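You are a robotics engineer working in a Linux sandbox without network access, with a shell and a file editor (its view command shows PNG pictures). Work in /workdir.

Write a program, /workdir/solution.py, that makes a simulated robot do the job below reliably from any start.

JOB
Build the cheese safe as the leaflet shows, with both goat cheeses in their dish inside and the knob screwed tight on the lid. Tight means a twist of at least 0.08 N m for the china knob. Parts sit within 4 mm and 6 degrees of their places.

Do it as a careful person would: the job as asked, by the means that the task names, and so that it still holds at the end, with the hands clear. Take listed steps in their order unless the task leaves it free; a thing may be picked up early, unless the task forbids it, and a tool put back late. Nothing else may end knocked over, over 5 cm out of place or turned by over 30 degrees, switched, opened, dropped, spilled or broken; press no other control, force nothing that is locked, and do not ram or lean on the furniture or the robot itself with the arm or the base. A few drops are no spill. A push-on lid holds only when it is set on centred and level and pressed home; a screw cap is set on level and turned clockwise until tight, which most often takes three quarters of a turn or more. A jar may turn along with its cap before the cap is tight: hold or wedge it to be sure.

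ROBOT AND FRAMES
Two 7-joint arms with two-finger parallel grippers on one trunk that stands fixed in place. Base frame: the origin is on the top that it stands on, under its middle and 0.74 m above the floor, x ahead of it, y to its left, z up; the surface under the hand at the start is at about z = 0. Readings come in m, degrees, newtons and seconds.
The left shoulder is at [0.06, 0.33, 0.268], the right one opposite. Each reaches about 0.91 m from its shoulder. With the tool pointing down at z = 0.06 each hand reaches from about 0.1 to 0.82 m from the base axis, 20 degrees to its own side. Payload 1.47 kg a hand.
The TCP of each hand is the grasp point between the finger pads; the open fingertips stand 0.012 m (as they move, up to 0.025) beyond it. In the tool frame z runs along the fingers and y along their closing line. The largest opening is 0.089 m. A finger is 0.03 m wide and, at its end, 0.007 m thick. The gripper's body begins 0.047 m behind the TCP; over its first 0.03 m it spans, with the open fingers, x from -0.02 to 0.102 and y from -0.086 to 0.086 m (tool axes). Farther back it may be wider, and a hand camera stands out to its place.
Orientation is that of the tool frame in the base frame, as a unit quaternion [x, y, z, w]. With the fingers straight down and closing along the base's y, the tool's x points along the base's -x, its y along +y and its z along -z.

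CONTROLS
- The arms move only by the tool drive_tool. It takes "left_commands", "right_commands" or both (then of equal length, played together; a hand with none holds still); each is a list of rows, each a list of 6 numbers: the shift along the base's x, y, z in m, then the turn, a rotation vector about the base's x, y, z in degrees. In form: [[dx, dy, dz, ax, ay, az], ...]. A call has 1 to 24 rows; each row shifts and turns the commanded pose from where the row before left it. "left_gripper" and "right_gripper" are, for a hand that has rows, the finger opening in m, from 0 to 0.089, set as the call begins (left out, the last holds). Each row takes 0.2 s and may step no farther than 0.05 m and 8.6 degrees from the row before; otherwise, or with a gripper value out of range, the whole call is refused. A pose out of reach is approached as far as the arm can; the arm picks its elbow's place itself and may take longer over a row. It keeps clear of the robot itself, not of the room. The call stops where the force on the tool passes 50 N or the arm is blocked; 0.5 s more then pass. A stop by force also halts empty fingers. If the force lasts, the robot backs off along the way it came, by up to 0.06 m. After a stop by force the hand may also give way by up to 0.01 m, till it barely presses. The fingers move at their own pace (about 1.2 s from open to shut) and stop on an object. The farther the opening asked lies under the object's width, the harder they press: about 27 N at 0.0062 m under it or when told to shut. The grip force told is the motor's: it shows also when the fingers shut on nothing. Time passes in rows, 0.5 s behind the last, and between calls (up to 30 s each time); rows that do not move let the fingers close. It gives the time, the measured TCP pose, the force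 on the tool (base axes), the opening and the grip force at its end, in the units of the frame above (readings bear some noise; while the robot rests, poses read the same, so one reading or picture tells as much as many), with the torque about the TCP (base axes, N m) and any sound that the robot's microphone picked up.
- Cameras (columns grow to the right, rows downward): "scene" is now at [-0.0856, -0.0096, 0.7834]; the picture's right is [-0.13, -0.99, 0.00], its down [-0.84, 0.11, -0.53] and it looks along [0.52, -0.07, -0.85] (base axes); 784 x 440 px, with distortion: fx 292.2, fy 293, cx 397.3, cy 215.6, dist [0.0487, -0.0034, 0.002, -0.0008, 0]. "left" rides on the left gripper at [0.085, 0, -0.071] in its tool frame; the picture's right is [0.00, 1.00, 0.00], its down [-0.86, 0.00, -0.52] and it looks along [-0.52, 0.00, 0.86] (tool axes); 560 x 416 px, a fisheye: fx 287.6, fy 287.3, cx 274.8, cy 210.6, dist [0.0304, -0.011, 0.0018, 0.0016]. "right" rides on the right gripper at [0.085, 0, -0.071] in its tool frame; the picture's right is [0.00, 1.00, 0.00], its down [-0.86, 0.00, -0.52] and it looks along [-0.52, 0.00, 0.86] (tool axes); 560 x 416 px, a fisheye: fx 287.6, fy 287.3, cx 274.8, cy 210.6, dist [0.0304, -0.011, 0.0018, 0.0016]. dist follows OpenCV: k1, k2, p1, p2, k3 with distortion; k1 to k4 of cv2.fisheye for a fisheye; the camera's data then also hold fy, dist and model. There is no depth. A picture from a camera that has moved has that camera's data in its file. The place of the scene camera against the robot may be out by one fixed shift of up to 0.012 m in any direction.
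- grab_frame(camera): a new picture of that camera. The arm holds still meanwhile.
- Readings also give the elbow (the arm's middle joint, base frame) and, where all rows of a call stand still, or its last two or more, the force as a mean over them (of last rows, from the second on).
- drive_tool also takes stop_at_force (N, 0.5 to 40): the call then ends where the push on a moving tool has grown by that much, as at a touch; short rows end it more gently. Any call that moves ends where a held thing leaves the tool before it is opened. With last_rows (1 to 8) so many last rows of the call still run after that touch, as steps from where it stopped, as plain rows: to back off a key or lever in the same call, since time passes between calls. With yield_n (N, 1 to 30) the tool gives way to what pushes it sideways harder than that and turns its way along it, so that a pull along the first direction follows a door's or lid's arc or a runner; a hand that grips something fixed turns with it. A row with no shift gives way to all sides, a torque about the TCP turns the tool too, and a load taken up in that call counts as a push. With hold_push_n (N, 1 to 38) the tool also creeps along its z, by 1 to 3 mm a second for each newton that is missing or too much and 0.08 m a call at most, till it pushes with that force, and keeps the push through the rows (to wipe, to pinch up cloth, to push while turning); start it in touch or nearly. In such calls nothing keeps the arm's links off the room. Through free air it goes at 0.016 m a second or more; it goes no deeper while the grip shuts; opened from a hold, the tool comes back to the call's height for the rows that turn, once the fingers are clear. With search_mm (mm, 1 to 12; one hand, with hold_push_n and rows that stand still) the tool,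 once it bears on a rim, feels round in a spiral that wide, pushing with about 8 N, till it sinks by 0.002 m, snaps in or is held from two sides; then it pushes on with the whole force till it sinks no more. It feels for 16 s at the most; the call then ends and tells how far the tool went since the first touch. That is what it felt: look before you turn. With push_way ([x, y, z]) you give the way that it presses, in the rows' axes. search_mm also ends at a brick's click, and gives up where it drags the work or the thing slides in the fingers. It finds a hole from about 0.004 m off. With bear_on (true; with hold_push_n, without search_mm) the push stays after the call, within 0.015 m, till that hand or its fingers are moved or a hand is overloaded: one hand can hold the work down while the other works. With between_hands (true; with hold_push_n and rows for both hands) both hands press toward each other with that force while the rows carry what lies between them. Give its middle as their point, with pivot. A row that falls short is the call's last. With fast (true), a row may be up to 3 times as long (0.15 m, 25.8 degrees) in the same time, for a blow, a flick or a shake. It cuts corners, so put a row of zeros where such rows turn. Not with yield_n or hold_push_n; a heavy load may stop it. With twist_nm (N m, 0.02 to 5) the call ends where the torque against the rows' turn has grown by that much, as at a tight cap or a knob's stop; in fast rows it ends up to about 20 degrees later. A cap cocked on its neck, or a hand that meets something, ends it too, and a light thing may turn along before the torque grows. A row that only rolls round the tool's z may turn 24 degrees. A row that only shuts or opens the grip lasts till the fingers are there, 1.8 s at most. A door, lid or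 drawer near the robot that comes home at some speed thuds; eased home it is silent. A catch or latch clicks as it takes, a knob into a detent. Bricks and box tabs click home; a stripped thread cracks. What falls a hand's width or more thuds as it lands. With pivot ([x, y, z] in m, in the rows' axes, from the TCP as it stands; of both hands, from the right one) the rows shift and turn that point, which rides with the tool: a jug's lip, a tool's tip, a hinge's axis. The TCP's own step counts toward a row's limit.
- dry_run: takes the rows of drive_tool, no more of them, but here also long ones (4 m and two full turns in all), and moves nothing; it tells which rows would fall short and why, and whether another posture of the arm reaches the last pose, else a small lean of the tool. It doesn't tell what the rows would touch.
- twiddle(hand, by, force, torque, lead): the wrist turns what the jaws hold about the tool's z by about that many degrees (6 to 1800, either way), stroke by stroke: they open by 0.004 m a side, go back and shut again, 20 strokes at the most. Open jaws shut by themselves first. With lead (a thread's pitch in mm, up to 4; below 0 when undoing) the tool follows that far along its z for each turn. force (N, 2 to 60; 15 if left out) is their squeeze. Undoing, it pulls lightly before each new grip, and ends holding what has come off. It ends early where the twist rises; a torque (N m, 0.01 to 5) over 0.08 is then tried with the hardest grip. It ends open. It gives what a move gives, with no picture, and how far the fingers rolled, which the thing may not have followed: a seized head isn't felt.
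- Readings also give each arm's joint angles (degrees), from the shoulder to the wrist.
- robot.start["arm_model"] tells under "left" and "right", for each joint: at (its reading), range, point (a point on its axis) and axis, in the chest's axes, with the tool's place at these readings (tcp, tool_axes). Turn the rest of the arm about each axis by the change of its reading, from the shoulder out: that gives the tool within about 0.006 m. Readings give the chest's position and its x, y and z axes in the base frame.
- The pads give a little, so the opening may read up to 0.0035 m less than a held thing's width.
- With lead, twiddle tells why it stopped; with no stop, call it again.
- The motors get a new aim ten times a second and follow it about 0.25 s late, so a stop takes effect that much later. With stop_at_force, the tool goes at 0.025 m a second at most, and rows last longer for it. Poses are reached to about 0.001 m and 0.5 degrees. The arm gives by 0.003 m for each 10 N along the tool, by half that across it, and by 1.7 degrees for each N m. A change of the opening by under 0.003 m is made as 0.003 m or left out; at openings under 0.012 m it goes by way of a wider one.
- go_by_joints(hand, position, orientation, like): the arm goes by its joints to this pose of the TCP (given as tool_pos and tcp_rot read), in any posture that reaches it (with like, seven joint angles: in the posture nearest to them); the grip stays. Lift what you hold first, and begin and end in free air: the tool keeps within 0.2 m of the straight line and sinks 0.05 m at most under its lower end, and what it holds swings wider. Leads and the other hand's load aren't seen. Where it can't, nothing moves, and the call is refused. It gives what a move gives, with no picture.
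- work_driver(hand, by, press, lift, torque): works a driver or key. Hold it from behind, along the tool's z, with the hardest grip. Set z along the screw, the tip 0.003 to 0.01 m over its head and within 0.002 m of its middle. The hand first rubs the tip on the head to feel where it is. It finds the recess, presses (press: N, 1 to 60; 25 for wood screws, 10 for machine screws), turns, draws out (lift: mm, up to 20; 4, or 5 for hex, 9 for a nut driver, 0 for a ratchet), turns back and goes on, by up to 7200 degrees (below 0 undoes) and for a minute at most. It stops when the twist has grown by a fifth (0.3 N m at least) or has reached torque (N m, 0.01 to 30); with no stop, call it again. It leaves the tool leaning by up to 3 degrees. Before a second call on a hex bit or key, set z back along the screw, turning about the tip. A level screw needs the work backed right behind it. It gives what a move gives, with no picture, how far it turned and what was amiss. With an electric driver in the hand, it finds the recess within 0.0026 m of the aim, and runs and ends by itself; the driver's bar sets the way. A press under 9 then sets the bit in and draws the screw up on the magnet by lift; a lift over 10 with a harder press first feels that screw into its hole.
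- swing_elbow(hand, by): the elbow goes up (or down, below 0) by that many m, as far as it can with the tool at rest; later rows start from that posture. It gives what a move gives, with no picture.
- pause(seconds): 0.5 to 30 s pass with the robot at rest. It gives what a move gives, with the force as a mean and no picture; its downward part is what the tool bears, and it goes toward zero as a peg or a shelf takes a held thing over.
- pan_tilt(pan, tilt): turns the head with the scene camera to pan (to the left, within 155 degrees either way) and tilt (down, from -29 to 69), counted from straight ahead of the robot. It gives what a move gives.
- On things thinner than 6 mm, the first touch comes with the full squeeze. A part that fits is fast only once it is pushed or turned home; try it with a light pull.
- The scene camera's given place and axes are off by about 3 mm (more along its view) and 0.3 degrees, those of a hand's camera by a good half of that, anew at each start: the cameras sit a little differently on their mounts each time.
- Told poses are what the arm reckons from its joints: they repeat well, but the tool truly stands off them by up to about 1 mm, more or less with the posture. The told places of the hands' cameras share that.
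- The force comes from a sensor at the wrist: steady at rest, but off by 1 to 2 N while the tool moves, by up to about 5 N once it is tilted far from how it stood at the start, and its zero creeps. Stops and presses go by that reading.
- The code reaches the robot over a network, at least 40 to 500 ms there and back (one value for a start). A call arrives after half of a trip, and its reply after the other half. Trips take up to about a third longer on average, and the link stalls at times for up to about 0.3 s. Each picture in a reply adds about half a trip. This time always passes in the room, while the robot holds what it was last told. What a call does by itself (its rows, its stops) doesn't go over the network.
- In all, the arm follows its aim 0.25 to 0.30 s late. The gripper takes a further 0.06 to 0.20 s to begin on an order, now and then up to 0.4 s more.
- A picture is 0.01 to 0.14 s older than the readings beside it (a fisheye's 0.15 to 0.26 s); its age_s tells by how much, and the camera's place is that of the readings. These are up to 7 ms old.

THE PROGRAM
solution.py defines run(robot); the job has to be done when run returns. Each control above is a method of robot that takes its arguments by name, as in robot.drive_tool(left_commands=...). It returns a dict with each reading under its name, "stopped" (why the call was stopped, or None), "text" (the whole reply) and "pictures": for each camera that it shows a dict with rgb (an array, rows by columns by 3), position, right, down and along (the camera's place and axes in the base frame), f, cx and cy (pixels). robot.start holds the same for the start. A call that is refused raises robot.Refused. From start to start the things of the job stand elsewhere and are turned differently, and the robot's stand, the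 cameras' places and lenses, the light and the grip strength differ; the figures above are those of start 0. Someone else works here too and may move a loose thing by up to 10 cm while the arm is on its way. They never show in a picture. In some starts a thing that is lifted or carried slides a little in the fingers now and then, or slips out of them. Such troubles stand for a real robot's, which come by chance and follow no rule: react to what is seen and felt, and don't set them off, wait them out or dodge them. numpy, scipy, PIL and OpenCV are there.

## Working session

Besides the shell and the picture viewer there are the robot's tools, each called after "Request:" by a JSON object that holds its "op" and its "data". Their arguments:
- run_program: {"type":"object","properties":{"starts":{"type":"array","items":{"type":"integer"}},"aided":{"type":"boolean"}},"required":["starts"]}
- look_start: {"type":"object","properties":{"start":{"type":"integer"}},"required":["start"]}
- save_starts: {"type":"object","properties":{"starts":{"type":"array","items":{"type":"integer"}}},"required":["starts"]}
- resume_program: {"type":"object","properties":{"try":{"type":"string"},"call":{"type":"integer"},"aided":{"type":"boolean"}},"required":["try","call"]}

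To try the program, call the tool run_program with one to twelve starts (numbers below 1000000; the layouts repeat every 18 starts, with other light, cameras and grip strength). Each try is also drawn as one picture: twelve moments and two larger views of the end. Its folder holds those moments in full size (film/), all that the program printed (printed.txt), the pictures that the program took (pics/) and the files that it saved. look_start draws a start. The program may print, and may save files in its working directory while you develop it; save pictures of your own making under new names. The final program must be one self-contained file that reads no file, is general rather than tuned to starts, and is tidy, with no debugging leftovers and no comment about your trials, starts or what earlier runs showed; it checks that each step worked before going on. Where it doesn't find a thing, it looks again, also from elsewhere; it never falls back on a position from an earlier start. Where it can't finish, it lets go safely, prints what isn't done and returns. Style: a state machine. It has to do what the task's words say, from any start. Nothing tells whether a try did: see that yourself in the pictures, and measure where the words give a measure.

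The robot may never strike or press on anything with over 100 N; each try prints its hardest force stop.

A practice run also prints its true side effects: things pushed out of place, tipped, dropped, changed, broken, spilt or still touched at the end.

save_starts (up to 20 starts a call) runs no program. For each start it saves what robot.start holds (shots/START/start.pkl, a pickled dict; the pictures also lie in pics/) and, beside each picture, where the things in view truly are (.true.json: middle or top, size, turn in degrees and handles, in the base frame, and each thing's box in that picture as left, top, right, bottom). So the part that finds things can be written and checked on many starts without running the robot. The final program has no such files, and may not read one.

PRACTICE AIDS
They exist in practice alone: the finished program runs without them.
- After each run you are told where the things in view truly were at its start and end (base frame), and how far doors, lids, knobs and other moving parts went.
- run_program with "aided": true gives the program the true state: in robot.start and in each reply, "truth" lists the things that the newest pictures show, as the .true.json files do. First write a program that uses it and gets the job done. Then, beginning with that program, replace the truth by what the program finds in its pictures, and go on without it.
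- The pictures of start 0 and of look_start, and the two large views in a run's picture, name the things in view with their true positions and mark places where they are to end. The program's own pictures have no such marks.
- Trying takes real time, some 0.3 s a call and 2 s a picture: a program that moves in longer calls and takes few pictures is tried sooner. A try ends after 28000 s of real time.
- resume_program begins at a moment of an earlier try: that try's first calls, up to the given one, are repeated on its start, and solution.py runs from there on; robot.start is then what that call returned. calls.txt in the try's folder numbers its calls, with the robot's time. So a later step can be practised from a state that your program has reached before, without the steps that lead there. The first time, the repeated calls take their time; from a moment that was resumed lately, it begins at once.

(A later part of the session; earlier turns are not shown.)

```bash
cd /workdir; cat dev/src/h_machine.py
```

```text
# ---------------------------------------------------------------- the state machine

class State(Enum):
    SURVEY = auto()         # look over the table and find all things
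    CHOOSE = auto()         # pick the next part, the hand and the grip
    APPROACH = auto()       # bring the open fingers round the part
    DRAG = auto()           # slide a fallen part along the table
    ERECT = auto()          # roll a fallen panel up till it stands
    GRASP = auto()          # shut the fingers and lift the part
    CARRY = auto()          # take it over its goal
    ALIGN = auto()          # see how part and goal lie to each other
    INSERT = auto()         # feel it into its place
    SCREW = auto()          # turn the knob tight
    RELEASE = auto()        # let go and see that it sits right
    RECOVER = auto()        # after trouble: get the hand free
    FINISH = auto()         # hands clear, and report


# Where each hand's camera surveys the table from: x, y and the tool's yaw.
VIEWPOINTS = {"right": ((0.32, -0.46, 170), (0.38, -0.40, 140), (0.33, -0.28, 180), (0.40, -0.20, 215),
                        (0.33, -0.08, 190), (0.26, -0.02, 235)),
              "left": ((0.33, 0.36, 180), (0.33, 0.28, 235), (0.33, 0.17, 180), (0.40, 0.08, 140),
                       (0.28, -0.05, 165), (0.26, -0.16, 130))}


@dataclass
class Stage:
    """A stretch of the way down into a place. Heights are in mm over the goal."""
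    top: float
    bottom: float
    passed: float           # under this height it is through
    force: float            # the push at which it gives up, in N
    lean: np.ndarray = field(default_factory=lambda: np.eye(4))
    hinge: float = None     # where along a panel (mm) it is already caught in a groove


def stages(world, job):
    """A panel goes in aslant, one end after the other, and is then straightened; other parts go straight."""
    kind, depth = job.thing.kind, job.depth
    if kind in PANELS and not depth:
        return [Stage(12, -20, np.inf, 5)]
    if depth < 15:
        return [Stage(depth + 3, -6, 2.5 if depth else np.inf, 1.5)]
    seat = Stage(3, -6, 6, 4)
    if depth < 50:
        return [Stage(depth + 3, depth - 7, depth - 5, 3 if kind is POST else 1.1), seat]
    end = kind.shape.hull[:, 0].max() / MM
    mouth = inverse(job.goal) @ kind.likeness(world.pose_of(job.place, depth), job.goal)
    seen, meant = world.posts_at(job.place, depth)
    spread = (abs(seen[1] - seen[0]) - abs(meant[1] - meant[0])) / MM - 2.5 * (job.rounds % 2)
    first, second = (mouth @ shift(x * MM) @ turn(y=np.degrees(5 / end))
                     for x in (min(spread / 2 - 1.7, 0), max(1.5 - spread / 2, 0)))
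    return [Stage(depth + 8, depth, depth + 1.2, 1.1, first),
            Stage(depth - 1, depth - 10, depth - 8.8, 1.1, second, end),
            Stage(depth - 20, depth - 20, depth - 17, 4), seat]


def search_offsets(job, stage):
    """Where to try, beside the aim: a spiral, or for a panel to and fro across its grooves."""
    kind = job.thing.kind
    if kind not in PANELS:
        spacing = (0.55 + 0.2 * job.rounds) * kind.play * MM
        return [turn(z=angle) @ shift(spacing * np.sqrt(count)) @ turn(z=-angle)
                for count, angle in enumerate(137.5 * np.arange(9) + 60 * job.rounds)]
    across = (-1) ** job.rounds * (0.7 + 0.15 * job.rounds) * np.array([0, 1, -1, 2, -2, 3, -3])
    if stage.hinge is None:
        return [shift(y=y * MM) for y in across]
    hinge = shift(stage.hinge * MM)
    return [hinge @ turn(z=np.degrees(y / 2 / stage.hinge)) @ inverse(hinge) for y in across]


class Builder:
    MOST_TROUBLES, MOST_JOBS, MOST_ROUNDS, MOST_SURVEYS, MOST_DRY_RUNS = 20, 50, 4, 4, 50

    def __init__(self, robot):
        self.arms = [Arm(robot, side) for side in ("right", "left")]
        self.world, self.job = World(), None
        self.holding = self.tight = False
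        self.troubles = self.jobs_begun = self.idle_surveys = 0

    def run(self):
        state = State.SURVEY
        while state is not None:
            try:
                state = getattr(self, state.name.lower())()
            except Trouble as trouble:
                print(f"{state.name}: {trouble}")
                self.troubles += 1
                state = State.RECOVER if self.troubles < self.MOST_TROUBLES + 5 else State.FINISH

    # -- states

    def survey(self):
        if not self.world.leaflet:      # a first survey that made no sense is not built on
            self.world = World()
        world, pictures, self.job = self.world, [], None
        self.idle_surveys += 1
        if self.idle_surveys > self.MOST_SURVEYS:
            return State.FINISH
        elsewhere = shift(0.015 * (self.troubles % 3), 0.02 * ((self.troubles + 1) % 3 - 1), 0.44)
        for arm in sorted(self.arms, key=lambda arm: arm.parked):
            own = [self.view(arm, elsewhere @ shift(x, y) @ turn(z=yaw) @ DOWN @ turn(y=25) @ shift(-0.085, 0, 0.071))
                   for x, y, yaw in VIEWPOINTS[arm.side]]
            pictures += own if arm.calibrated else self.calibrate(arm, own)
        take_stock(world, pictures)
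        if not world.all(BASE) or not world.leaflet:
            raise Trouble(f"the {world.missing()[0].name} is not in sight")
        for place in PLACES:
            for thing in world.all(place.kind):
                if thing.place is None:
                    world.assign(thing)
        return State.CHOOSE

    def choose(self):
        world, places = self.world, self.world.open_places()
        self.jobs_begun += 1
        if self.jobs_begun > self.MOST_JOBS or self.troubles > self.MOST_TROUBLES or (self.tight and not places):
            return State.FINISH
        if not places:
            knob = world.all(KNOB)[0]
            self.job = self.plan(list(grips(knob, exact=True)), [(knob.place, pose) for pose in KNOB.turns(knob.pose)])
        else:
            kind = PLACES[places[0]].kind
            things = [thing for thing in world.all(kind) if thing.place is None]
            if not things:
                raise Trouble(f"a {kind.name} is not in sight")
            places = world.open_places(kind)
            goals = [(place, pose) for place in places for pose in kind.turns(world.pose_of(place))]
            in_the_way = [thing for thing in things if abs(thing.pose[2, 2]) < 0.85 or any(
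                gap(thing.boxes(), Thing(kind, world.pose_of(place)).boxes()) < 0 for place in places)]
            rest = [thing for thing in things if thing not in in_the_way]
            self.job = first_of(planner(some, goals) for some in (in_the_way, rest)
                                for planner in (self.plan_for, self.plan_room))
        if self.job is None:
            raise Trouble("neither hand can get at the next part")
        self.job.thing.pose, self.idle_surveys = self.job.pose, 0
        return State.APPROACH

    def approach(self):
        job, arm, thing = self.job, self.job.arm, self.job.thing
        if thing.kind is LID:       # once it is in the hand it hides its place
            self.see_goal(self.view(arm, self.tool_at(110)))
        self.go(arm, self.over_thing(50), job.opening)
        picture = arm.look()
        self.see_attitude(picture)
        self.see_part(picture, STILL_THERE)
        if not near(thing.pose, job.pose, 15, 15):
            return State.CHOOSE
        arm.prepare(job.tools()[0])
        for room, least in ((6, STILL_THERE), (None, GONE)):
            if arm.steer(self.over_thing(room), step=4, guard=5):
                raise Trouble(f"the hand touched something on its way to the {thing.kind.name}")
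            self.see_part(arm.look(), least)
        return job.deed or State.GRASP

    def drag(self):
        job, arm = self.job, self.job.arm
        free, lowest, jams = arm.lift, 3 * MM + fingertip(job.opening * MM), 0
        press = 1.6 if job.thing.kind is CHEESE else 3
        self.world.forget(job.thing)
        for tool in job.way:
            with suppress(Slipped):
                height = arm.aim[2, 3] + MM * (arm.lift > free + 2.3 * press)
                jams += arm.follow([shift(z=height - tool[2, 3]) @ tool], step=6, rest=2, guard=2.7 * press)
                arm.feel((arm.aim[2, 3] - lowest) / MM, free + press)
                if jams > 1 or arm.lift < free + press / 2:
                    break
        self.withdraw(arm)
        return State.SURVEY

    def erect(self):
        arm, (first, *_, last) = self.job.arm, self.job.way
        axes = np.array([unit((first - last)[:3, 3] * (1, 1, 0)), UP])
        away, height = axes @ (first - last)[:3, 3] * (1, -1)
        self.world.forget(self.job.thing)
        if not arm.follow([shift(*(height - away - 15 * MM) * axes[0]) @ arm.aim], step=2, guard=1.5):
            raise Trouble("the panel does not come up against its wall")
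        # Only a fingertip that is all but on the table keeps its hold on the edge.
        arm.follow([shift(*2 * MM * axes[0]) @ arm.aim])
        arm.feel(6, arm.lift + 1.5)
        arm.follow([shift(z=MM) @ arm.aim])
        arm.follow([shift(*-4 * MM * axes[0]) @ arm.aim])
        low = arm.pose[2, 3]
        for angle in range(10, 91, 10):
            if angle <= 50:
                slope = np.degrees(np.arcsin((arm.pose[2, 3] - low) / height))
                hinge = frame(arm.pose[:3, 3] - roll(height, slope) @ axes, first[:3, :3])
            way = [shift(*roll(height - 2.5 * MM, slope) @ axes) @ hinge for slope in (angle - 5, angle)]
            if arm.follow(way, rest=2, guard=12):
                break
        self.withdraw(arm)
        return State.SURVEY

    def grasp(self):
        job, arm, kind = self.job, self.job.arm, self.job.thing.kind
        way = job.tools()
        if arm.follow(way[:1], step=4, rest=2, guard=6):
            raise Trouble(f"the hand touched something at the {kind.name}")
        job.thing.pose = way[-1] @ inverse(job.grip)
        arm.grip(kind.closing)
        if way[1:]:
            arm.follow(way[1:], step=4)
        for extra in (0.6, 1.2):
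            if kind is CHEESE and arm.squeeze < 2.5:
                arm.grip(job.opening)
                arm.grip(kind.closing - extra)
        if not self.holds():
            raise Trouble(f"the fingers did not shut on the {kind.name}")
        if job.thing.place is not None:
            return State.SCREW
        self.holding, job.origin = True, job.thing.pose
        self.world.note_holder(job.thing)
        arm.follow([cleared(arm.aim, job.boxes(), self.world.obstacles(job.thing) + HOLDERS)], step=10)
        self.see_load(arm.look())
        return State.CARRY

    def carry(self):
        job, arm = self.job, self.job.arm
        self.travel(arm, self.tool_at(job.depth + 25), job.boxes(), self.world.obstacles(job.thing), step=25)
        self.see_load(arm.look())
        arm.prepare(self.tool_at(0))
        return State.ALIGN

    def align(self):
        job, arm = self.job, self.job.arm
        aside = shift(y=25 * MM * (job.depth > 50))     # a panel right over its place hides the far post
        if arm.steer(self.tool_at(job.depth + 20, aside), step=4, guard=4):
            raise Trouble(f"the {job.thing.kind.name} touched something on its way")
        picture = arm.look()
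        self.see_load(picture)
        self.see_goal(picture)
        return State.INSERT

    def insert(self):
        job, arm, kind = self.job, self.job.arm, self.job.thing.kind
        free, found, way = arm.lift, np.eye(4), stages(self.world, job)
        arm.follow([self.tool_at(job.depth + 15, way[0].lean)], step=8, rest=0)
        for stage in way:
            found = self.peck(stage, found, free)
            if found is None:
                break
        else:
            return State.SCREW if kind is KNOB and job.place is not None else State.RELEASE
        arm.follow([shift(z=(job.depth + 20 - self.height()) * MM) @ arm.aim], step=10)
        job.rounds += 1
        if job.rounds >= self.MOST_ROUNDS:
            raise Trouble(f"the {kind.name} does not go into its place")
        return State.ALIGN

    def screw(self):
        job, arm, world, self.holding = self.job, self.job.arm, self.world, False
        lid, top = world.supports(job.place)[0], self.tool_at(0)[2, 3]
        for turns in range(2, 14, 2):
            self.tight = "twist" in (arm.twiddle(by=720, force=15, torque=0.14, lead=1)["stopped"] or "")
            world.move(lid, shift(*(arm.pose - lid.pose)[:2, 3]) @ lid.pose)
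            if self.tight:
                break
            # The lid has some play and follows the fingers, so they lead it over the middle of the base.
            spot = arm.pose[:2, 3] + np.clip((world.all(BASE)[0].pose - arm.pose)[:2, 3], -2 * MM, 2 * MM)
            arm.steer(shift(*spot, top - min(turns * MM, THREAD)) @ turn(z=heading(arm.pose @ DOWN)) @ DOWN)
        job.goal = world.pose_of(job.place)
        return State.RELEASE

    def release(self):
        job, arm, thing = self.job, self.job.arm, self.job.thing
        # A panel that stands free is easily upset; fingers that stay close to it steady it.
        arm.grip(thing.kind.width + 7 if thing.kind in PANELS and not job.depth else job.opening)
        self.holding, thing.pose, thing.place = False, job.goal, job.place
        self.withdraw(arm)
        picture = arm.look()
        self.see_goal(picture)
        if thing.kind is KNOB and job.place is not None:
            self.see_knob_home(picture)
        elif self.see(thing, picture, STILL_THERE):
            self.world.assign(thing)
        else:
            thing.place = None
            raise Trouble(f"the {thing.kind.name} is not seen where it was put")
        if thing.place != job.place:
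            raise Trouble(f"the {thing.kind.name} does not sit in its place")
        print(f"The {thing.kind.name} is {'set down' if job.place is None else 'in place'}.")
        return State.CHOOSE

    def recover(self):
        job = self.job
        if self.holding and self.holds() and job.origin is not None:
            upright = tilt(job.origin) < 1 and job.origin[2, 3] > 5 * MM
            job.depth = upright * (11 if job.thing.kind is POST else 20 if job.thing.kind in PANELS else 0)
            job.goal, job.origin, job.place, job.rounds = job.origin, None, None, 0
            return State.CARRY
        if self.holding:
            self.let_go()
        elif job and len(job.way) > 1:
            job.arm.beyond.append(job.way[0])
        if job and not job.arm.parked:
            job.arm.grip(max(job.opening, job.arm.width / MM))
            self.withdraw(job.arm)
        return State.SURVEY if self.troubles <= self.MOST_TROUBLES else State.FINISH

    def finish(self):
        for arm in self.arms:
            try:
                if self.holding and arm is self.job.arm:
                    self.let_go()
                self.park(arm)
            except Trouble as trouble:
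                print(f"FINISH: {trouble}")
        undone = [PLACES[place].kind.name + " not in place" for place in self.world.open_places()]
        undone += [] if self.tight else ["knob not screwed tight"]
        print("Not done: " + ", ".join(undone) if undone else "The cheese safe is built.")

    # -- choosing

    def plan(self, holds, goals=None):
        """The easiest job that an arm can do, tried out without moving."""
        world, arms = self.world, list(self.arms)
        while easiest := first_of(jobs(world, arms, holds, goals)):
            arm, beyond = easiest.arm, set()
            arms.remove(arm)
            self.use(arm)
            for job in jobs(world, [arm], holds, goals):
                pick, put = job.way[0], job.goal @ job.grip if goals else job.way[-1]
                if len(beyond) > self.MOST_DRY_RUNS:
                    break
                if beyond & {landmark(pick), landmark(put)}:
                    continue
                there = route(arm, arm.aim, backed_off(pick, 0.05), hand_boxes(job.opening * MM), world.obstacles())
                onward = route(arm, job.way[-1], put, job.boxes(), world.obstacles(job.thing)) if goals else job.way
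                if not arm.reaches(thinned(there) + [pick]):
                    beyond.add(landmark(pick))
                elif not arm.reaches(thinned(there) + [pick] + thinned(onward) + [put]):
                    beyond.add(landmark(put))
                else:
                    return job
        return None

    def plan_regrip(self, thing, keep_off=()):
        """A job that stands a thing up where it can be gripped better, or lays it where that can be done next."""
        spots, holds = free_spots(self.world, thing, self.arms, list(keep_off)), all_holds(thing)
        upright, sideways = (set_downs(thing.kind, spots, rest) for rest in (STANDING, turn(y=90)))
        if (job := self.plan(holds, upright)) or len(thing.kind.rests) == 1:
            return job
        if thing.kind is KNOB and abs(thing.pose[2, 2]) < 0.5:
            holds += rough_grips(thing)
        for _ in range(12):
            job = self.plan(holds, sideways)
            laid = job and all_holds(replace(thing, pose=job.goal))
            if not job or any(jobs(self.world.without(thing), self.arms, laid, upright)):
                return job
            sideways = [goal for goal in sideways if not np.allclose(goal[1][:, 2:], job.goal[:, 2:], atol=1e-3)]
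        return None

    def plan_for(self, things, goals):
        """A job that takes one of the things to a goal, or else one that brings that nearer."""
        offers = (holds for thing in things if thing.kind in PANELS for holds in rescues(self.world, self.arms, thing))
        return (self.plan([hold for thing in things for hold in grips(thing, exact=True)], goals)
                or first_of(map(self.plan_regrip, things)) or first_of(map(self.plan, offers)))

    def plan_room(self, things, goals):
        """A job that takes a loose thing out of the way to one of these, or else drags one of them clear."""
        clearings = (self.plan_for([other], goals) if other.kind is thing.kind
                     else self.plan_regrip(other, thing.boxes(60 * MM))
                     for thing in things for other in blockers(self.world, self.arms, thing))
        return first_of(clearings) or self.plan([hold for thing in things for hold in tows(self.world, thing)])

    # -- looking

    def calibrate(self, arm, pictures):
        """Works out how the camera truly sits on the hand; gives the pictures anew, corrected for that."""
        arm.mount = mount_by_fingers(pictures)
        pictures = [picture.remounted(arm.mount) for picture in pictures]
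        base = find_base(pictures)
        if base is not None:
            radius, bearing = arm.polar(base @ DOWN)[:2]
            close = [self.view(arm, arm.unpolar(radius, bearing, 0.2, yaw)) for yaw in (180, 290, 70)]
            arm.mount, arm.calibrated = mount_by_base(base, pictures + close), True
        return [picture.remounted(arm.mount) for picture in pictures]

    def see(self, thing, picture, least):
        """Measures a thing close up; False if it is in view but agrees with the picture by less than least."""
        wide, others = (8, 5, 3, 2, 1.5), self.world.without(thing)
        trials = [(0, (3, 2, 1.5), 0), (0, wide, 0.03)]
        if thing.kind in PANELS and thing.place is None:
            trials += [(along, wide, 0.08) for along in (-10, -5, 5, 10)]
        fits = [(*measure(others, replace(thing, pose=thing.pose @ shift(along * MM)), [picture], (3, 3, 0.3),
                          reaches=reaches), handicap) for along, reaches, handicap in trials]
        pose, score, _ = max(fits, key=lambda entry: (entry[1] or 0) - entry[2])
        if score is not None and score >= STILL_THERE:
            self.world.move(thing, pose)
        return score is None or score >= least

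    def see_attitude(self, picture):
        """From close by a part may turn out to lie in another way than it seemed to from afar."""
        thing = self.job.thing
        trial = replace(thing)
        if thing.place is None and not (thing.kind.period and self.see(thing, picture, SEEN)):
            if settle(self.world.without(thing), trial, [picture]) >= PLAINLY_SEEN:
                thing.pose = thing.kind.likeness(trial.pose, thing.pose)

    def see_part(self, picture, least):
        """Measures the part that is to be taken; if it is not there, it has to be sought anew."""
        thing = self.job.thing
        if not self.see(thing, picture, least):
            self.world.forget(thing)
            raise Trouble(f"the {thing.kind.name} is not where it was")

    def see_knob_home(self, picture):
        """Checks that the knob has gone down its thread; a twist alone could be a knob that is askew."""
        knob = self.job.thing
        top, knob.pose = self.job.goal, shift(z=-THREAD / 2) @ self.job.goal
        knob.pose = measure(self.world, knob, [picture], (0.2, 0.2, 4), reaches=(8, 5, 3, 2, 1.5))[0]
        self.tight &= top[2, 3] - knob.pose[2, 3] > THREAD / 2
        if not self.tight:
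            raise Trouble("the knob is not screwed home")

    def see_goal(self, picture):
        """Measures the things that make up the goal, and moves the goal along with them."""
        job, world = self.job, self.world
        if job.place is None:
            return
        before, supports = world.pose_of(job.place), world.supports(job.place)
        for things in (supports, world.all(BASE) + supports):
            if all([self.see(thing, picture, GONE) for thing in things][-len(supports):]):
                job.goal = world.pose_of(job.place) @ inverse(before) @ job.goal
                return
        raise Trouble(f"a {supports[0].kind.name} is not where it was")

    def see_load(self, picture):
        """Measures how the part sits in the fingers; it may have slid or turned in them."""
        job, kind, shape = self.job, self.job.thing.kind, self.job.thing.kind.shape
        if not self.holds():
            raise Trouble(f"the {kind.name} is no longer in the fingers")
        if kind in PANELS and not job.depth:    # it settles in the fingers as it is set down
            return
        known = picture.tool @ inverse(job.grip)
        if kind in PANELS:
            pose = fit_edge_on(shape, known, picture)
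            if near(pose, known, 2.5, 1.2):
                pose = moved(known, difference(known, pose) / 2)
            pose = fit(shape, pose, [picture], (0, 0.5, 0, 0.2, 0, 0.2), about=picture.tool, reaches=(4, 2.5, 1.5))
        else:
            pose = fit_held(shape, known, picture, 3 if kind is LID else 0.2)
        job.thing.pose, job.grip = pose, inverse(pose) @ picture.tool

    def holds(self):
        arm = self.job.arm
        return arm.squeeze > 1.5 and -4 < arm.width / MM - self.job.thing.kind.width < self.job.leeway

    def over_thing(self, room):
        """The tool's pose with the fingertips so many mm over the part; for None, round it."""
        job = self.job
        tool = job.tools()[0]
        tips = corners(placed(tool, finger_boxes(job.thing.kind.width * MM)))[:, 2].min()
        return tool if room is None else backed_off(tool, max(job.thing.heights().max() + room * MM - tips, 0))

    def tool_at(self, height, offset=np.eye(4)):
        """The tool's pose with the load so many mm over its goal."""
        return shift(z=height * MM) @ self.job.goal @ offset @ self.job.grip

    def height(self):
        """How many mm the load is over its goal."""
        job = self.job
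        return ((job.arm.pose @ inverse(job.grip))[2, 3] - job.goal[2, 3]) / MM

    # -- moves that several states use

    def peck(self, stage, start, free):
        """Tries spots round a start till the load gets through a stage, and gives that spot."""
        arm, top = self.job.arm, stage.top
        for offset in search_offsets(self.job, stage):
            spot = start @ offset
            if arm.steer(self.tool_at(top, spot @ stage.lean), step=3, rest=2, guard=max(4, 2 * stage.force)):
                return spot if self.height() < stage.passed else None
            arm.feel(self.height() - stage.bottom, min(arm.lift, free + 0.7) + stage.force)
            if self.height() < stage.passed:
                return spot
            top = self.height() + 2.5
            arm.follow([shift(z=3 * MM) @ arm.aim], rest=0)
        return None

    def let_go(self):
        """Lowers what the hand still holds till it rests on something; where it then lies has to be seen."""
        job, self.holding = self.job, False
        self.world.forget(job.thing)
        if self.holds():
            job.arm.follow([shift(z=-0.2) @ job.arm.aim], step=3, guard=4)
            job.arm.grip(job.opening)

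    def withdraw(self, arm):
        """Lifts the empty hand clear; where it cannot go straight up, it goes aslant."""
        rise = cleared(arm.aim, hand_boxes(arm.width), self.world.obstacles())[2, 3] - arm.aim[2, 3] + 20 * MM
        ways = [shift(x * rise, y * rise) @ backed_off(arm.aim, rise)
                for x, y in ((0, 0), (0.4, 0), (0.2, 0.4), (0.2, -0.4))]
        way = next((way for way in ways if arm.reaches([way])), ways[0])
        for _ in range(2):
            with suppress(Slipped):
                return arm.follow([way], step=10)

    def use(self, arm):
        """Gets the other arm out of this one's way."""
        for other in self.arms:
            if other is not arm:
                self.park(other)

    def travel(self, arm, end, boxes, obstacles, **options):
        """Goes over all obstacles to above a pose; an arm that is in its own way first unwinds, high up."""
        for _ in range(2):
            path = route(arm, arm.aim, end, boxes, obstacles)
            with suppress(OutOfReach):
                if arm.reaches(thinned(path)):
                    return arm.follow(path, **options)
            radius, bearing, height, *attitude = arm.polar(arm.aim)
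            arm.unwind(arm.unpolar(np.clip(radius, 0.33, 0.45), bearing, max(height, 0.33), *attitude))
        return arm.follow(route(arm, arm.aim, end, boxes, obstacles), **options)

    def go(self, arm, end, opening):
        """Takes the empty hand over all obstacles to a pose in free air."""
        self.travel(arm, end, hand_boxes(max(arm.width, opening * MM)), self.world.obstacles(), opening=opening, rest=0)
        arm.follow([end], opening=opening)

    def park(self, arm):
        if not arm.parked:
            if 0.25 < arm.aim[2, 3] < 0.34:
                arm.follow([shift(z=0.34 - arm.aim[2, 3]) @ arm.aim], rest=0)
            self.go(arm, arm.unpolar(0.42, 68 * arm.outward, 0.35), WIDE_OPEN)
            with suppress(Trouble):
                arm.unwind(arm.aim)
            arm.parked = True

    def view(self, arm, pose):
        self.use(arm)
        self.go(arm, pose, WIDE_OPEN)
        return arm.look()


def run(robot):
    Builder(robot).run()
```

```bash
cd /workdir; cat dev/src/d_world.py dev/src/e_search.py
```

```text
# ---------------------------------------------------------------- the parts and their places

@dataclass(eq=False)
class Kind:
    """A kind of thing, and how it is held and put in. Measures are in mm and degrees."""
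    name: str
    shape: object
    count: int
    period: int             # it looks the same after this turn about its axis; 0 if it is round
    rests: tuple            # how it may stand or lie, the usual way first
    flip: object = None     # a turn upside down that leaves it looking the same
    ways: int = 180         # the turn from one way of gripping it to the next
    pinch: float = 0        # where the pads bear, above its foot
    reach: float = 0        # how far the fingertips go beyond that
    width: float = 0        # its width between the pads
    closing: float = 0      # the opening to ask for to hold it
    depth: float = 0        # how far it sinks into its place
    play: float = 0         # how far it can shift in its place
    slack: float = 4        # how far off its place it may look, sitting there
    aslant: float = 180     # how far it, and the hand on it, may lean when it is taken to be put in
    holder: list = ()       # what holds it on its board

    def turns(self, pose):
        return [pose @ turn(z=angle) for angle in range(0, 360, self.period or 30)]

    def flips(self, pose):
        return [pose] if self.flip is None else [pose, pose @ self.flip]

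    def likeness(self, pose, other):
        """Of the poses that cannot be told from this one, the one that is turned most like the other."""
        poses = [turned for flipped in self.flips(pose) for turned in self.turns(flipped)]
        if not self.period:
            poses = [flipped @ turn(z=heading(inverse(flipped) @ other)) for flipped in self.flips(pose)]
        return min(poses, key=lambda candidate: apart(candidate, other)[1])


BOARD = Kind("board", board_shape(), 2, 180, (STANDING,))
BASE = Kind("base", base_shape(), 1, 180, (STANDING,))
DISH = Kind("dish", dish_shape(), 1, 180, (STANDING,),
            pinch=11, reach=4, width=56, closing=50, depth=5, play=3)
CHEESE = Kind("cheese", cheese_shape(), 2, 0, (STANDING, turn(y=25), turn(y=80)), shift(z=34 * MM) @ OVERTURNED,
              ways=30, pinch=17, reach=7, width=44, closing=41.8, depth=7, play=6)
POST = Kind("post", post_shape(), 4, 360, (STANDING, turn(x=90), turn(x=-90)),
            shift(z=115 * MM) @ turn(z=90) @ OVERTURNED,
            ways=90, pinch=88, reach=12, width=20, closing=12, depth=20, play=1, slack=7, aslant=15, holder=SOCKET)
LONG_PANEL, SHORT_PANEL = (
    Kind(name, panel_shape(length), 2, 180, (STANDING, ON_END), shift(z=95 * MM) @ OVERTURNED,
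         pinch=83, reach=14, width=6, closing=0, depth=95, play=1, slack=5, aslant=15, holder=CLIP)
    for name, length in (("long panel", 138), ("short panel", 98)))
LID = Kind("lid", lid_shape(), 1, 180, (STANDING,),
           ways=30, pinch=23, reach=5, width=6, closing=0, depth=8, play=2, holder=RAILS)
KNOB = Kind("knob", knob_shape(), 1, 0, (STANDING, OVERTURNED, turn(y=75), turn(y=105)),
            ways=30, pinch=22, reach=8, width=30, closing=24, depth=4.7, play=3, aslant=0)

KINDS = (BOARD, BASE, LID, DISH, LONG_PANEL, SHORT_PANEL, POST, CHEESE, KNOB)
ON_TABLE, PANELS = (BOARD, BASE), (LONG_PANEL, SHORT_PANEL)
THREAD = 7.3 * MM           # the knob's place is where it sits on the stud; screwing takes it this far down


@dataclass
class Place:
    kind: Kind
    pose: np.ndarray        # in the base's frame
    supports: tuple = ()    # the places of the parts that hold it; none where the base does


# In the leaflet's order.
PLACES = ([Place(DISH, nudge((0, 0, 21, 0, 0, 0)))]
          + [Place(CHEESE, nudge((x, 0, 30, 0, 0, 0)), (0,)) for x in (-28, 28)]
          + [Place(POST, nudge((x, y, 6, 0, 0, 90 * k))) for k, (x, y) in enumerate(MORTISES)]
          + [Place(LONG_PANEL, nudge((0, y, 26, 0, 0, 0)), posts) for y, posts in ((-55, (3, 4)), (55, (5, 6)))]
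          + [Place(SHORT_PANEL, nudge((x, 0, 26, 0, 0, 90)), posts) for x, posts in ((-75, (3, 6)), (75, (4, 5)))]
          + [Place(LID, nudge((0, 0, 114, 0, 0, 0)), (3, 4, 5, 6)), Place(KNOB, shift(z=130 * MM + THREAD), (11,))])

SHOULDERS = {"left": np.array([0.06, 0.33]), "right": np.array([0.06, -0.33])}
TABLE = [box((300, 0, -50), (2000, 2000, 100))]
TRUNK = drum(100, 0, 400) + [column for x, y in SHOULDERS.values()
                             for column in placed(shift(x, y), drum(126, 0, 15) + drum(110, 0, 400))]


@dataclass(eq=False)
class Thing:
    kind: Kind
    pose: np.ndarray
    place: int = None       # its index in PLACES, once it sits there
    holders: tuple = ()     # the boxes of the empty holders on a board

    def boxes(self, margin=0.0):
        return placed(self.pose, [*self.kind.shape.boxes, *self.holders], margin)

    def middle(self):
        own = self.kind.shape.hull
        return apply(self.pose, (own.min(0) + own.max(0)) / 2)

    def heights(self):
        return apply(self.pose, self.kind.shape.hull)[:, 2]


class World:
    """What is known of the things on the table."""

    def __init__(self):
        self.things, self.leaflet, self.far_side, self.ends = [], [], [], []

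    def without(self, *things):
        other = copy.copy(self)
        other.things = [known for known in self.things if known not in things]
        return other

    def forget(self, thing):
        self.things = self.without(thing).things

    def all(self, kind):
        return [thing for thing in self.things if thing.kind is kind]

    def missing(self):
        return [kind for kind in KINDS if len(self.all(kind)) < kind.count]

    def at(self, place):
        return next((thing for thing in self.things if thing.place == place), None)

    def open_places(self, *kinds):
        return [k for k, place in enumerate(PLACES) if not self.at(k) and place.kind in (kinds or KINDS)]

    def supports(self, place):
        """The things that hold a part in this place."""
        things = [self.at(other) for other in PLACES[place].supports]
        return things if things and all(things) else self.all(BASE)

    def pose_of(self, place, height=0):
        """Where a place is, going by the things that hold a part there; posts count so many mm over its foot."""
        things, pose = self.supports(place), PLACES[place].pose
        if things[0].kind is BASE:
            return things[0].pose @ pose
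        if len(things) == 1:
            return things[0].pose @ inverse(PLACES[things[0].place].pose) @ pose
        seen, meant = self.posts_at(place, height)
        angle = np.angle(np.vdot(meant - meant.mean(), seen))
        origin = seen.mean() - meant.mean() * np.exp(1j * angle)
        return shift(origin.real, origin.imag) @ turn(z=np.degrees(angle)) @ pose

    def posts_at(self, place, height):
        """Where the posts round a place are and where the leaflet has them, as complex numbers; they may lean."""
        posts = self.supports(place)
        level = (PLACES[place].pose[2, 3] + height * MM - PLACES[posts[0].place].pose[2, 3]) * UP
        return (np.array([complex(*apply(post.pose, level)[:2]) for post in posts]),
                np.array([complex(*PLACES[post.place].pose[:2, 3]) for post in posts]))

    def assign(self, thing):
        """Notes in which place a thing sits, if in any."""
        kind, thing.place = thing.kind, None
        for place in self.open_places(kind):
            goal = self.pose_of(place, 0.7 * kind.depth)
            pose = kind.likeness(thing.pose, goal)
            if near(shift(z=np.clip(goal[2, 3] - pose[2, 3], 0, THREAD * (kind is KNOB))) @ pose, goal, kind.slack, 6):
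                thing.pose, thing.place = pose, place

    def levels(self, kind):
        """The heights at which a thing may rest, the usual two first."""
        if kind in ON_TABLE:
            return [0]
        tops = [thing.heights().max() for thing in self.all(BASE)]
        tops += [thing.pose[2, 3] + 16 * MM for thing in self.all(LID) if kind is KNOB]
        tops += [self.at(3).heights().max()] if self.at(3) and kind in (LID, *PANELS) else []
        return [22 * MM] * (kind is LID) + [10 * MM, 0] + tops

    def boxes(self, *without):
        return [own for thing in self.things if thing not in without for own in thing.boxes()]

    def obstacles(self, load=None):
        """What a hand with this load keeps off; it goes behind the boards only for a thing that has fallen there."""
        fallen_there = load is not None and load.place is None and gap(load.boxes(), self.far_side) < 0
        return self.boxes(load) + self.leaflet + self.ends + ([] if fallen_there else self.far_side)

    def is_plausible(self, thing):
        """Whether a newly seen thing sits in a place, or rests on something and cuts into nothing."""
        if thing.kind in ON_TABLE:
            return gap(placed(shift(z=-thing.pose[2, 3]), thing.boxes()), self.boxes()) > -4 * MM
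        if gap(thing.boxes(), self.leaflet) < -15 * MM:
            return False
        trial = copy.copy(thing)
        if self.all(BASE):
            self.assign(trial)
        contact = gap(thing.boxes(), self.boxes() + TABLE)
        flush = [other for other in self.things if other.kind in PANELS and gap(thing.boxes(), other.boxes()) < -2 * MM]
        return trial.place is not None or (-5 * MM < contact < (15 if thing.kind is LID else 4) * MM and not flush)

    def blinds(self, thing):
        """What may hide this thing's edges; a standing post has its foot in a holder or a mortise."""
        boxes = [own for other in self.things if other is not thing and other.kind not in (BOARD, BASE, DISH)
                 for own in other.boxes(0.5 * MM)]
        if thing.kind is POST and abs(thing.pose[2, 2]) > 0.98:
            boxes += placed(shift(*thing.middle() - 48 * MM * UP), [box((0, 0, 0), (36, 36, 26))])
        return boxes

    def move(self, thing, pose):
        """Notes a thing's new pose; the base takes along all that sits in it."""
        if thing.kind is BASE:
            for other in self.things:
                if other.place is not None:
                    other.pose = pose @ inverse(thing.pose) @ other.pose
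        thing.pose = pose

    def note_holder(self, thing):
        """A part that is taken off a board, standing, leaves its holder there."""
        footing = shift(*thing.middle()[:2]) @ turn(z=heading(thing.pose))
        for board in self.all(BOARD):
            if abs(thing.pose[2, 2]) > 0.999 and gap(placed(footing, thing.kind.holder), board.boxes()[:1]) < MM:
                board.holders += tuple(placed(inverse(board.pose) @ footing, thing.kind.holder))

    def fence(self):
        """Notes the table's ends, its far side with other things on it, and the leaflet behind the lid's board."""
        if self.leaflet or BOARD in self.missing() or LID in self.missing():
            return
        board = min(self.all(BOARD), key=lambda thing: apart(thing.pose, self.all(LID)[0].pose)[0])
        edge = BOARD.likeness(board.pose, STANDING) @ shift(0.165)
        middles = sorted(board.pose[1, 3] for board in self.all(BOARD))
        self.ends = [box((300, y / MM + out, -5), (2000, 200, 10)) for y, out in zip(middles, (-390, 390))]
        self.far_side = placed(edge, [box((150, 0, 35), (300, 1200, 70))])
        self.leaflet = placed(edge @ turn(y=15), [box((100, -70, 150), (200, 500, 300))])


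# ---------------------------------------------------------------- finding things

PLAINLY_SEEN = 0.43         # the agreement at which a thing is found without a wider search
SEEN = 0.33                 # the least at which it counts as found
STILL_THERE = 0.22          # the same for a thing that is known to be there
GONE = 0.16                 # under this a thing is plainly not there


def measure(world, thing, pictures, doubt=(4, 4, 1.5), lean=None, reaches=(5, 3, 2, 1.5)):
    """Fits a thing to the pictures; lean is the doubt about its lean. Gives its pose and agreement."""
    kind, blinds = thing.kind, world.blinds(thing)
    if kind is POST and thing.place is not None:
        return measure_lean(world, thing, pictures)
    if lean is None:
        lean = 3 * (askew(thing.pose) > 1)
    spin = 3 if kind.period or abs(thing.pose[2, 2]) < 0.999 else 0
    doubt = (*doubt[:2], max(doubt[2], lean / 2), lean, lean, spin)
    pose = fit(kind.shape, thing.pose, pictures, doubt, blinds, frame(thing.middle()), reaches)
    if kind is POST and tilt(pose) < 10:
        sides = notches(pose, pictures, blinds)
        pairs = sides + np.roll(sides, -1) + (0.3, 0, 0, 0)
        pose = pose @ turn(z=90 * pairs.argmax())
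    score = agreement(kind.shape, pose, pictures, blinds)
    return pose, (score + greyness(kind.shape, pose, pictures)) / 2 if score and kind is BOARD else score


def measure_lean(world, post, pictures):
    """The same for a post that stands in its mortise, where it can only wobble."""
    upright, blinds, fits = world.pose_of(post.place), world.blinds(post), []
    for start in (frame(upright[:3, 3], post.pose[:3, :3]), upright):
        pose = fit(POST.shape, start, pictures, (0.5, 0.5, 0.3, 1.5, 1.5, 1.5), blinds, reaches=(8, 5, 3, 2, 1.5))
        score = agreement(POST.shape, pose, pictures, blinds)
        if score is None:
            return post.pose, None
        fits.append((pose, score * near(pose, upright, 3, 6.5)))
    return max(fits, key=lambda entry: entry[1])


def attitudes(thing):
    """Other ways in which a thing at this spot may stand, lie or lean, each with the doubt about its lean."""
    kind = thing.kind
    if kind.period:
        return [(thing.pose, 12)] * (kind not in ON_TABLE) + [(thing.pose @ ON_END, 0)] * (kind is SHORT_PANEL)
    found = []
    for rest in kind.rests:
        upright = abs(rest[2, 2]) > 0.999
        for bearing in range(0, 360, 360 if upright else 30 if abs(rest[2, 2]) < 0.5 else 60):
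            pose = turn(z=bearing) @ rest
            found.append((frame(thing.middle() - Thing(kind, pose).middle()) @ pose, 0 if upright else 12))
    return found


def settle(world, thing, pictures):
    """Gives a thing the attitude that best explains the pictures, and tells its agreement."""
    kind, best, agreed = thing.kind, (-1, thing.pose), 0
    for pose, lean in [(thing.pose, 0)] + attitudes(thing):
        trial = Thing(kind, pose)
        for _ in range(2 if lean else 1):
            trial.pose, score = measure(world, trial, pictures, lean=lean)
        if score and world.is_plausible(trial):
            best = max(best, (score - 0.1 * (lean > 0), trial.pose), key=lambda entry: entry[0])
            agreed = max(agreed, score)
    thing.pose = best[1]
    if not kind.period and 1 < tilt(thing.pose) < 179:
        bearing = np.degrees(np.arctan2(thing.pose[1, 2], thing.pose[0, 2]))
        thing.pose = frame(thing.pose[:3, 3]) @ turn(z=bearing) @ turn(y=tilt(thing.pose))
    over = min((thing.heights().min() - level for level in world.levels(kind)), key=abs)
    if askew(thing.pose) < 0.1 and (abs(over) < 4 * MM or kind in ON_TABLE):
        thing.pose = shift(z=-over) @ thing.pose
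        thing.pose = measure(world, thing, pictures, (2, 2, 0))[0]
    return agreed


def candidates(world, kind, overview, rests, levels):
    """Poses in which the pictures may show a thing of this kind that rests like this."""
    solid, poses = world.boxes() + TABLE + world.leaflet, []
    for rest, level in product(rests, levels):
        rest = shift(z=level - Thing(kind, rest).heights().min()) @ rest
        poses += overview.guesses(kind.shape, rest, kind.period, 3 * kind.count + 6)
    return [pose for pose in poses if -12 * MM < gap(Thing(kind, pose).boxes(), solid) < 15 * MM]


def seek(world, kind, pictures, poses, least=SEEN):
    """Adds to the world the missing things of a kind that the pictures show near these poses."""
    fits, shortlist = [measure(world, Thing(kind, pose), pictures) for pose in poses], []
    for pose, _ in sorted(fits, key=lambda entry: -(entry[1] or 0) * (1 + world.is_plausible(Thing(kind, entry[0])))):
        if all(apart(pose, other.pose)[0] > 4 * MM for other in shortlist):
            shortlist.append(Thing(kind, pose))
    scores = [(settle(world, thing, pictures), thing) for thing in shortlist[:2 * kind.count + 3]]
    for score, thing in sorted(scores, key=lambda entry: -entry[0]):
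        if score >= least and kind in world.missing() and world.is_plausible(thing):
            world.things.append(thing)


def find_base(pictures):
    """The base's pose, or None if the pictures do not show it."""
    bare = World()
    seek(bare, BASE, pictures, candidates(bare, BASE, Overview(pictures), BASE.rests, (0,)))
    return bare.things[0].pose if bare.things else None


def take_stock(world, pictures):
    """Checks the known things against the pictures, and seeks those that have gone or are unknown."""
    for thing in [thing for kind in KINDS for thing in world.all(kind) if thing.place is None or kind is POST]:
        pose, score = measure(world, thing, pictures, (4, 4, 0))
        if score is None or score >= STILL_THERE:
            world.move(thing, thing.pose if score is None else pose)
        elif thing.kind is BASE and (pose := find_base(pictures)) is not None:
            world.move(thing, BASE.likeness(pose, thing.pose))
        elif thing.place is None and thing.kind is not BASE:
            world.forget(thing)
    overview = Overview(pictures)
    for kind in world.missing():
        poses = candidates(world, kind, overview, kind.rests[:1], world.levels(kind)[:2])
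        seek(world, kind, pictures, poses, SEEN if kind is BASE else PLAINLY_SEEN)
        world.fence()
    for kind in [kind for kind in world.missing() if kind not in ON_TABLE and world.all(BASE)]:
        poses = candidates(world, kind, overview, kind.rests if kind.period else kind.rests[:1], world.levels(kind))
        if kind in PANELS:
            known = [(thing.kind.shape, thing.pose) for thing in world.things if thing.kind in PANELS]
            poses += green_guesses(kind.shape, pictures, known, 4)
            poses = [pose @ shift(y=aside * MM) for pose in poses for aside in (-4, 0, 4)]
        seek(world, kind, pictures, poses + [world.pose_of(place) for place in world.open_places(kind)])


def mount_by_fingers(pictures):
    """Where a camera truly sits on its hand, going by where it shows the wide open fingers."""
    mount, fingers = pictures[0].mount, fingers_shape()
    views = [picture.in_hand().from_pose(mount) for picture in pictures]
    fits = [fit(fingers, nudge((*start, 0, 0, 0)), views, (2, 2, 2, 0, 0, 0))
            for start in product((-2, 2), (-1, 1), (-2, 2))]
    scores = [agreement(fingers, pose, views) or 0 for pose in fits]
    return inverse(fits[np.argmax(scores)]) @ mount if max(scores) > 0.5 else mount


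def mount_by_base(base, pictures):
    """How a camera is truly turned on its hand, going by views of the base from several sides."""
    pose, mount = fit(BASE.shape, base, pictures, (5, 5, 0, 0, 0, 2), reaches=(8, 5, 3, 2, 1.5, 1.5),
                      mount_doubt=(0.3,) * 6)
    score = agreement(BASE.shape, pose, [picture.remounted(mount) for picture in pictures]) or 0
    return mount if score >= SEEN and near(mount, pictures[0].mount, 4, 1.2) else pictures[0].mount
```

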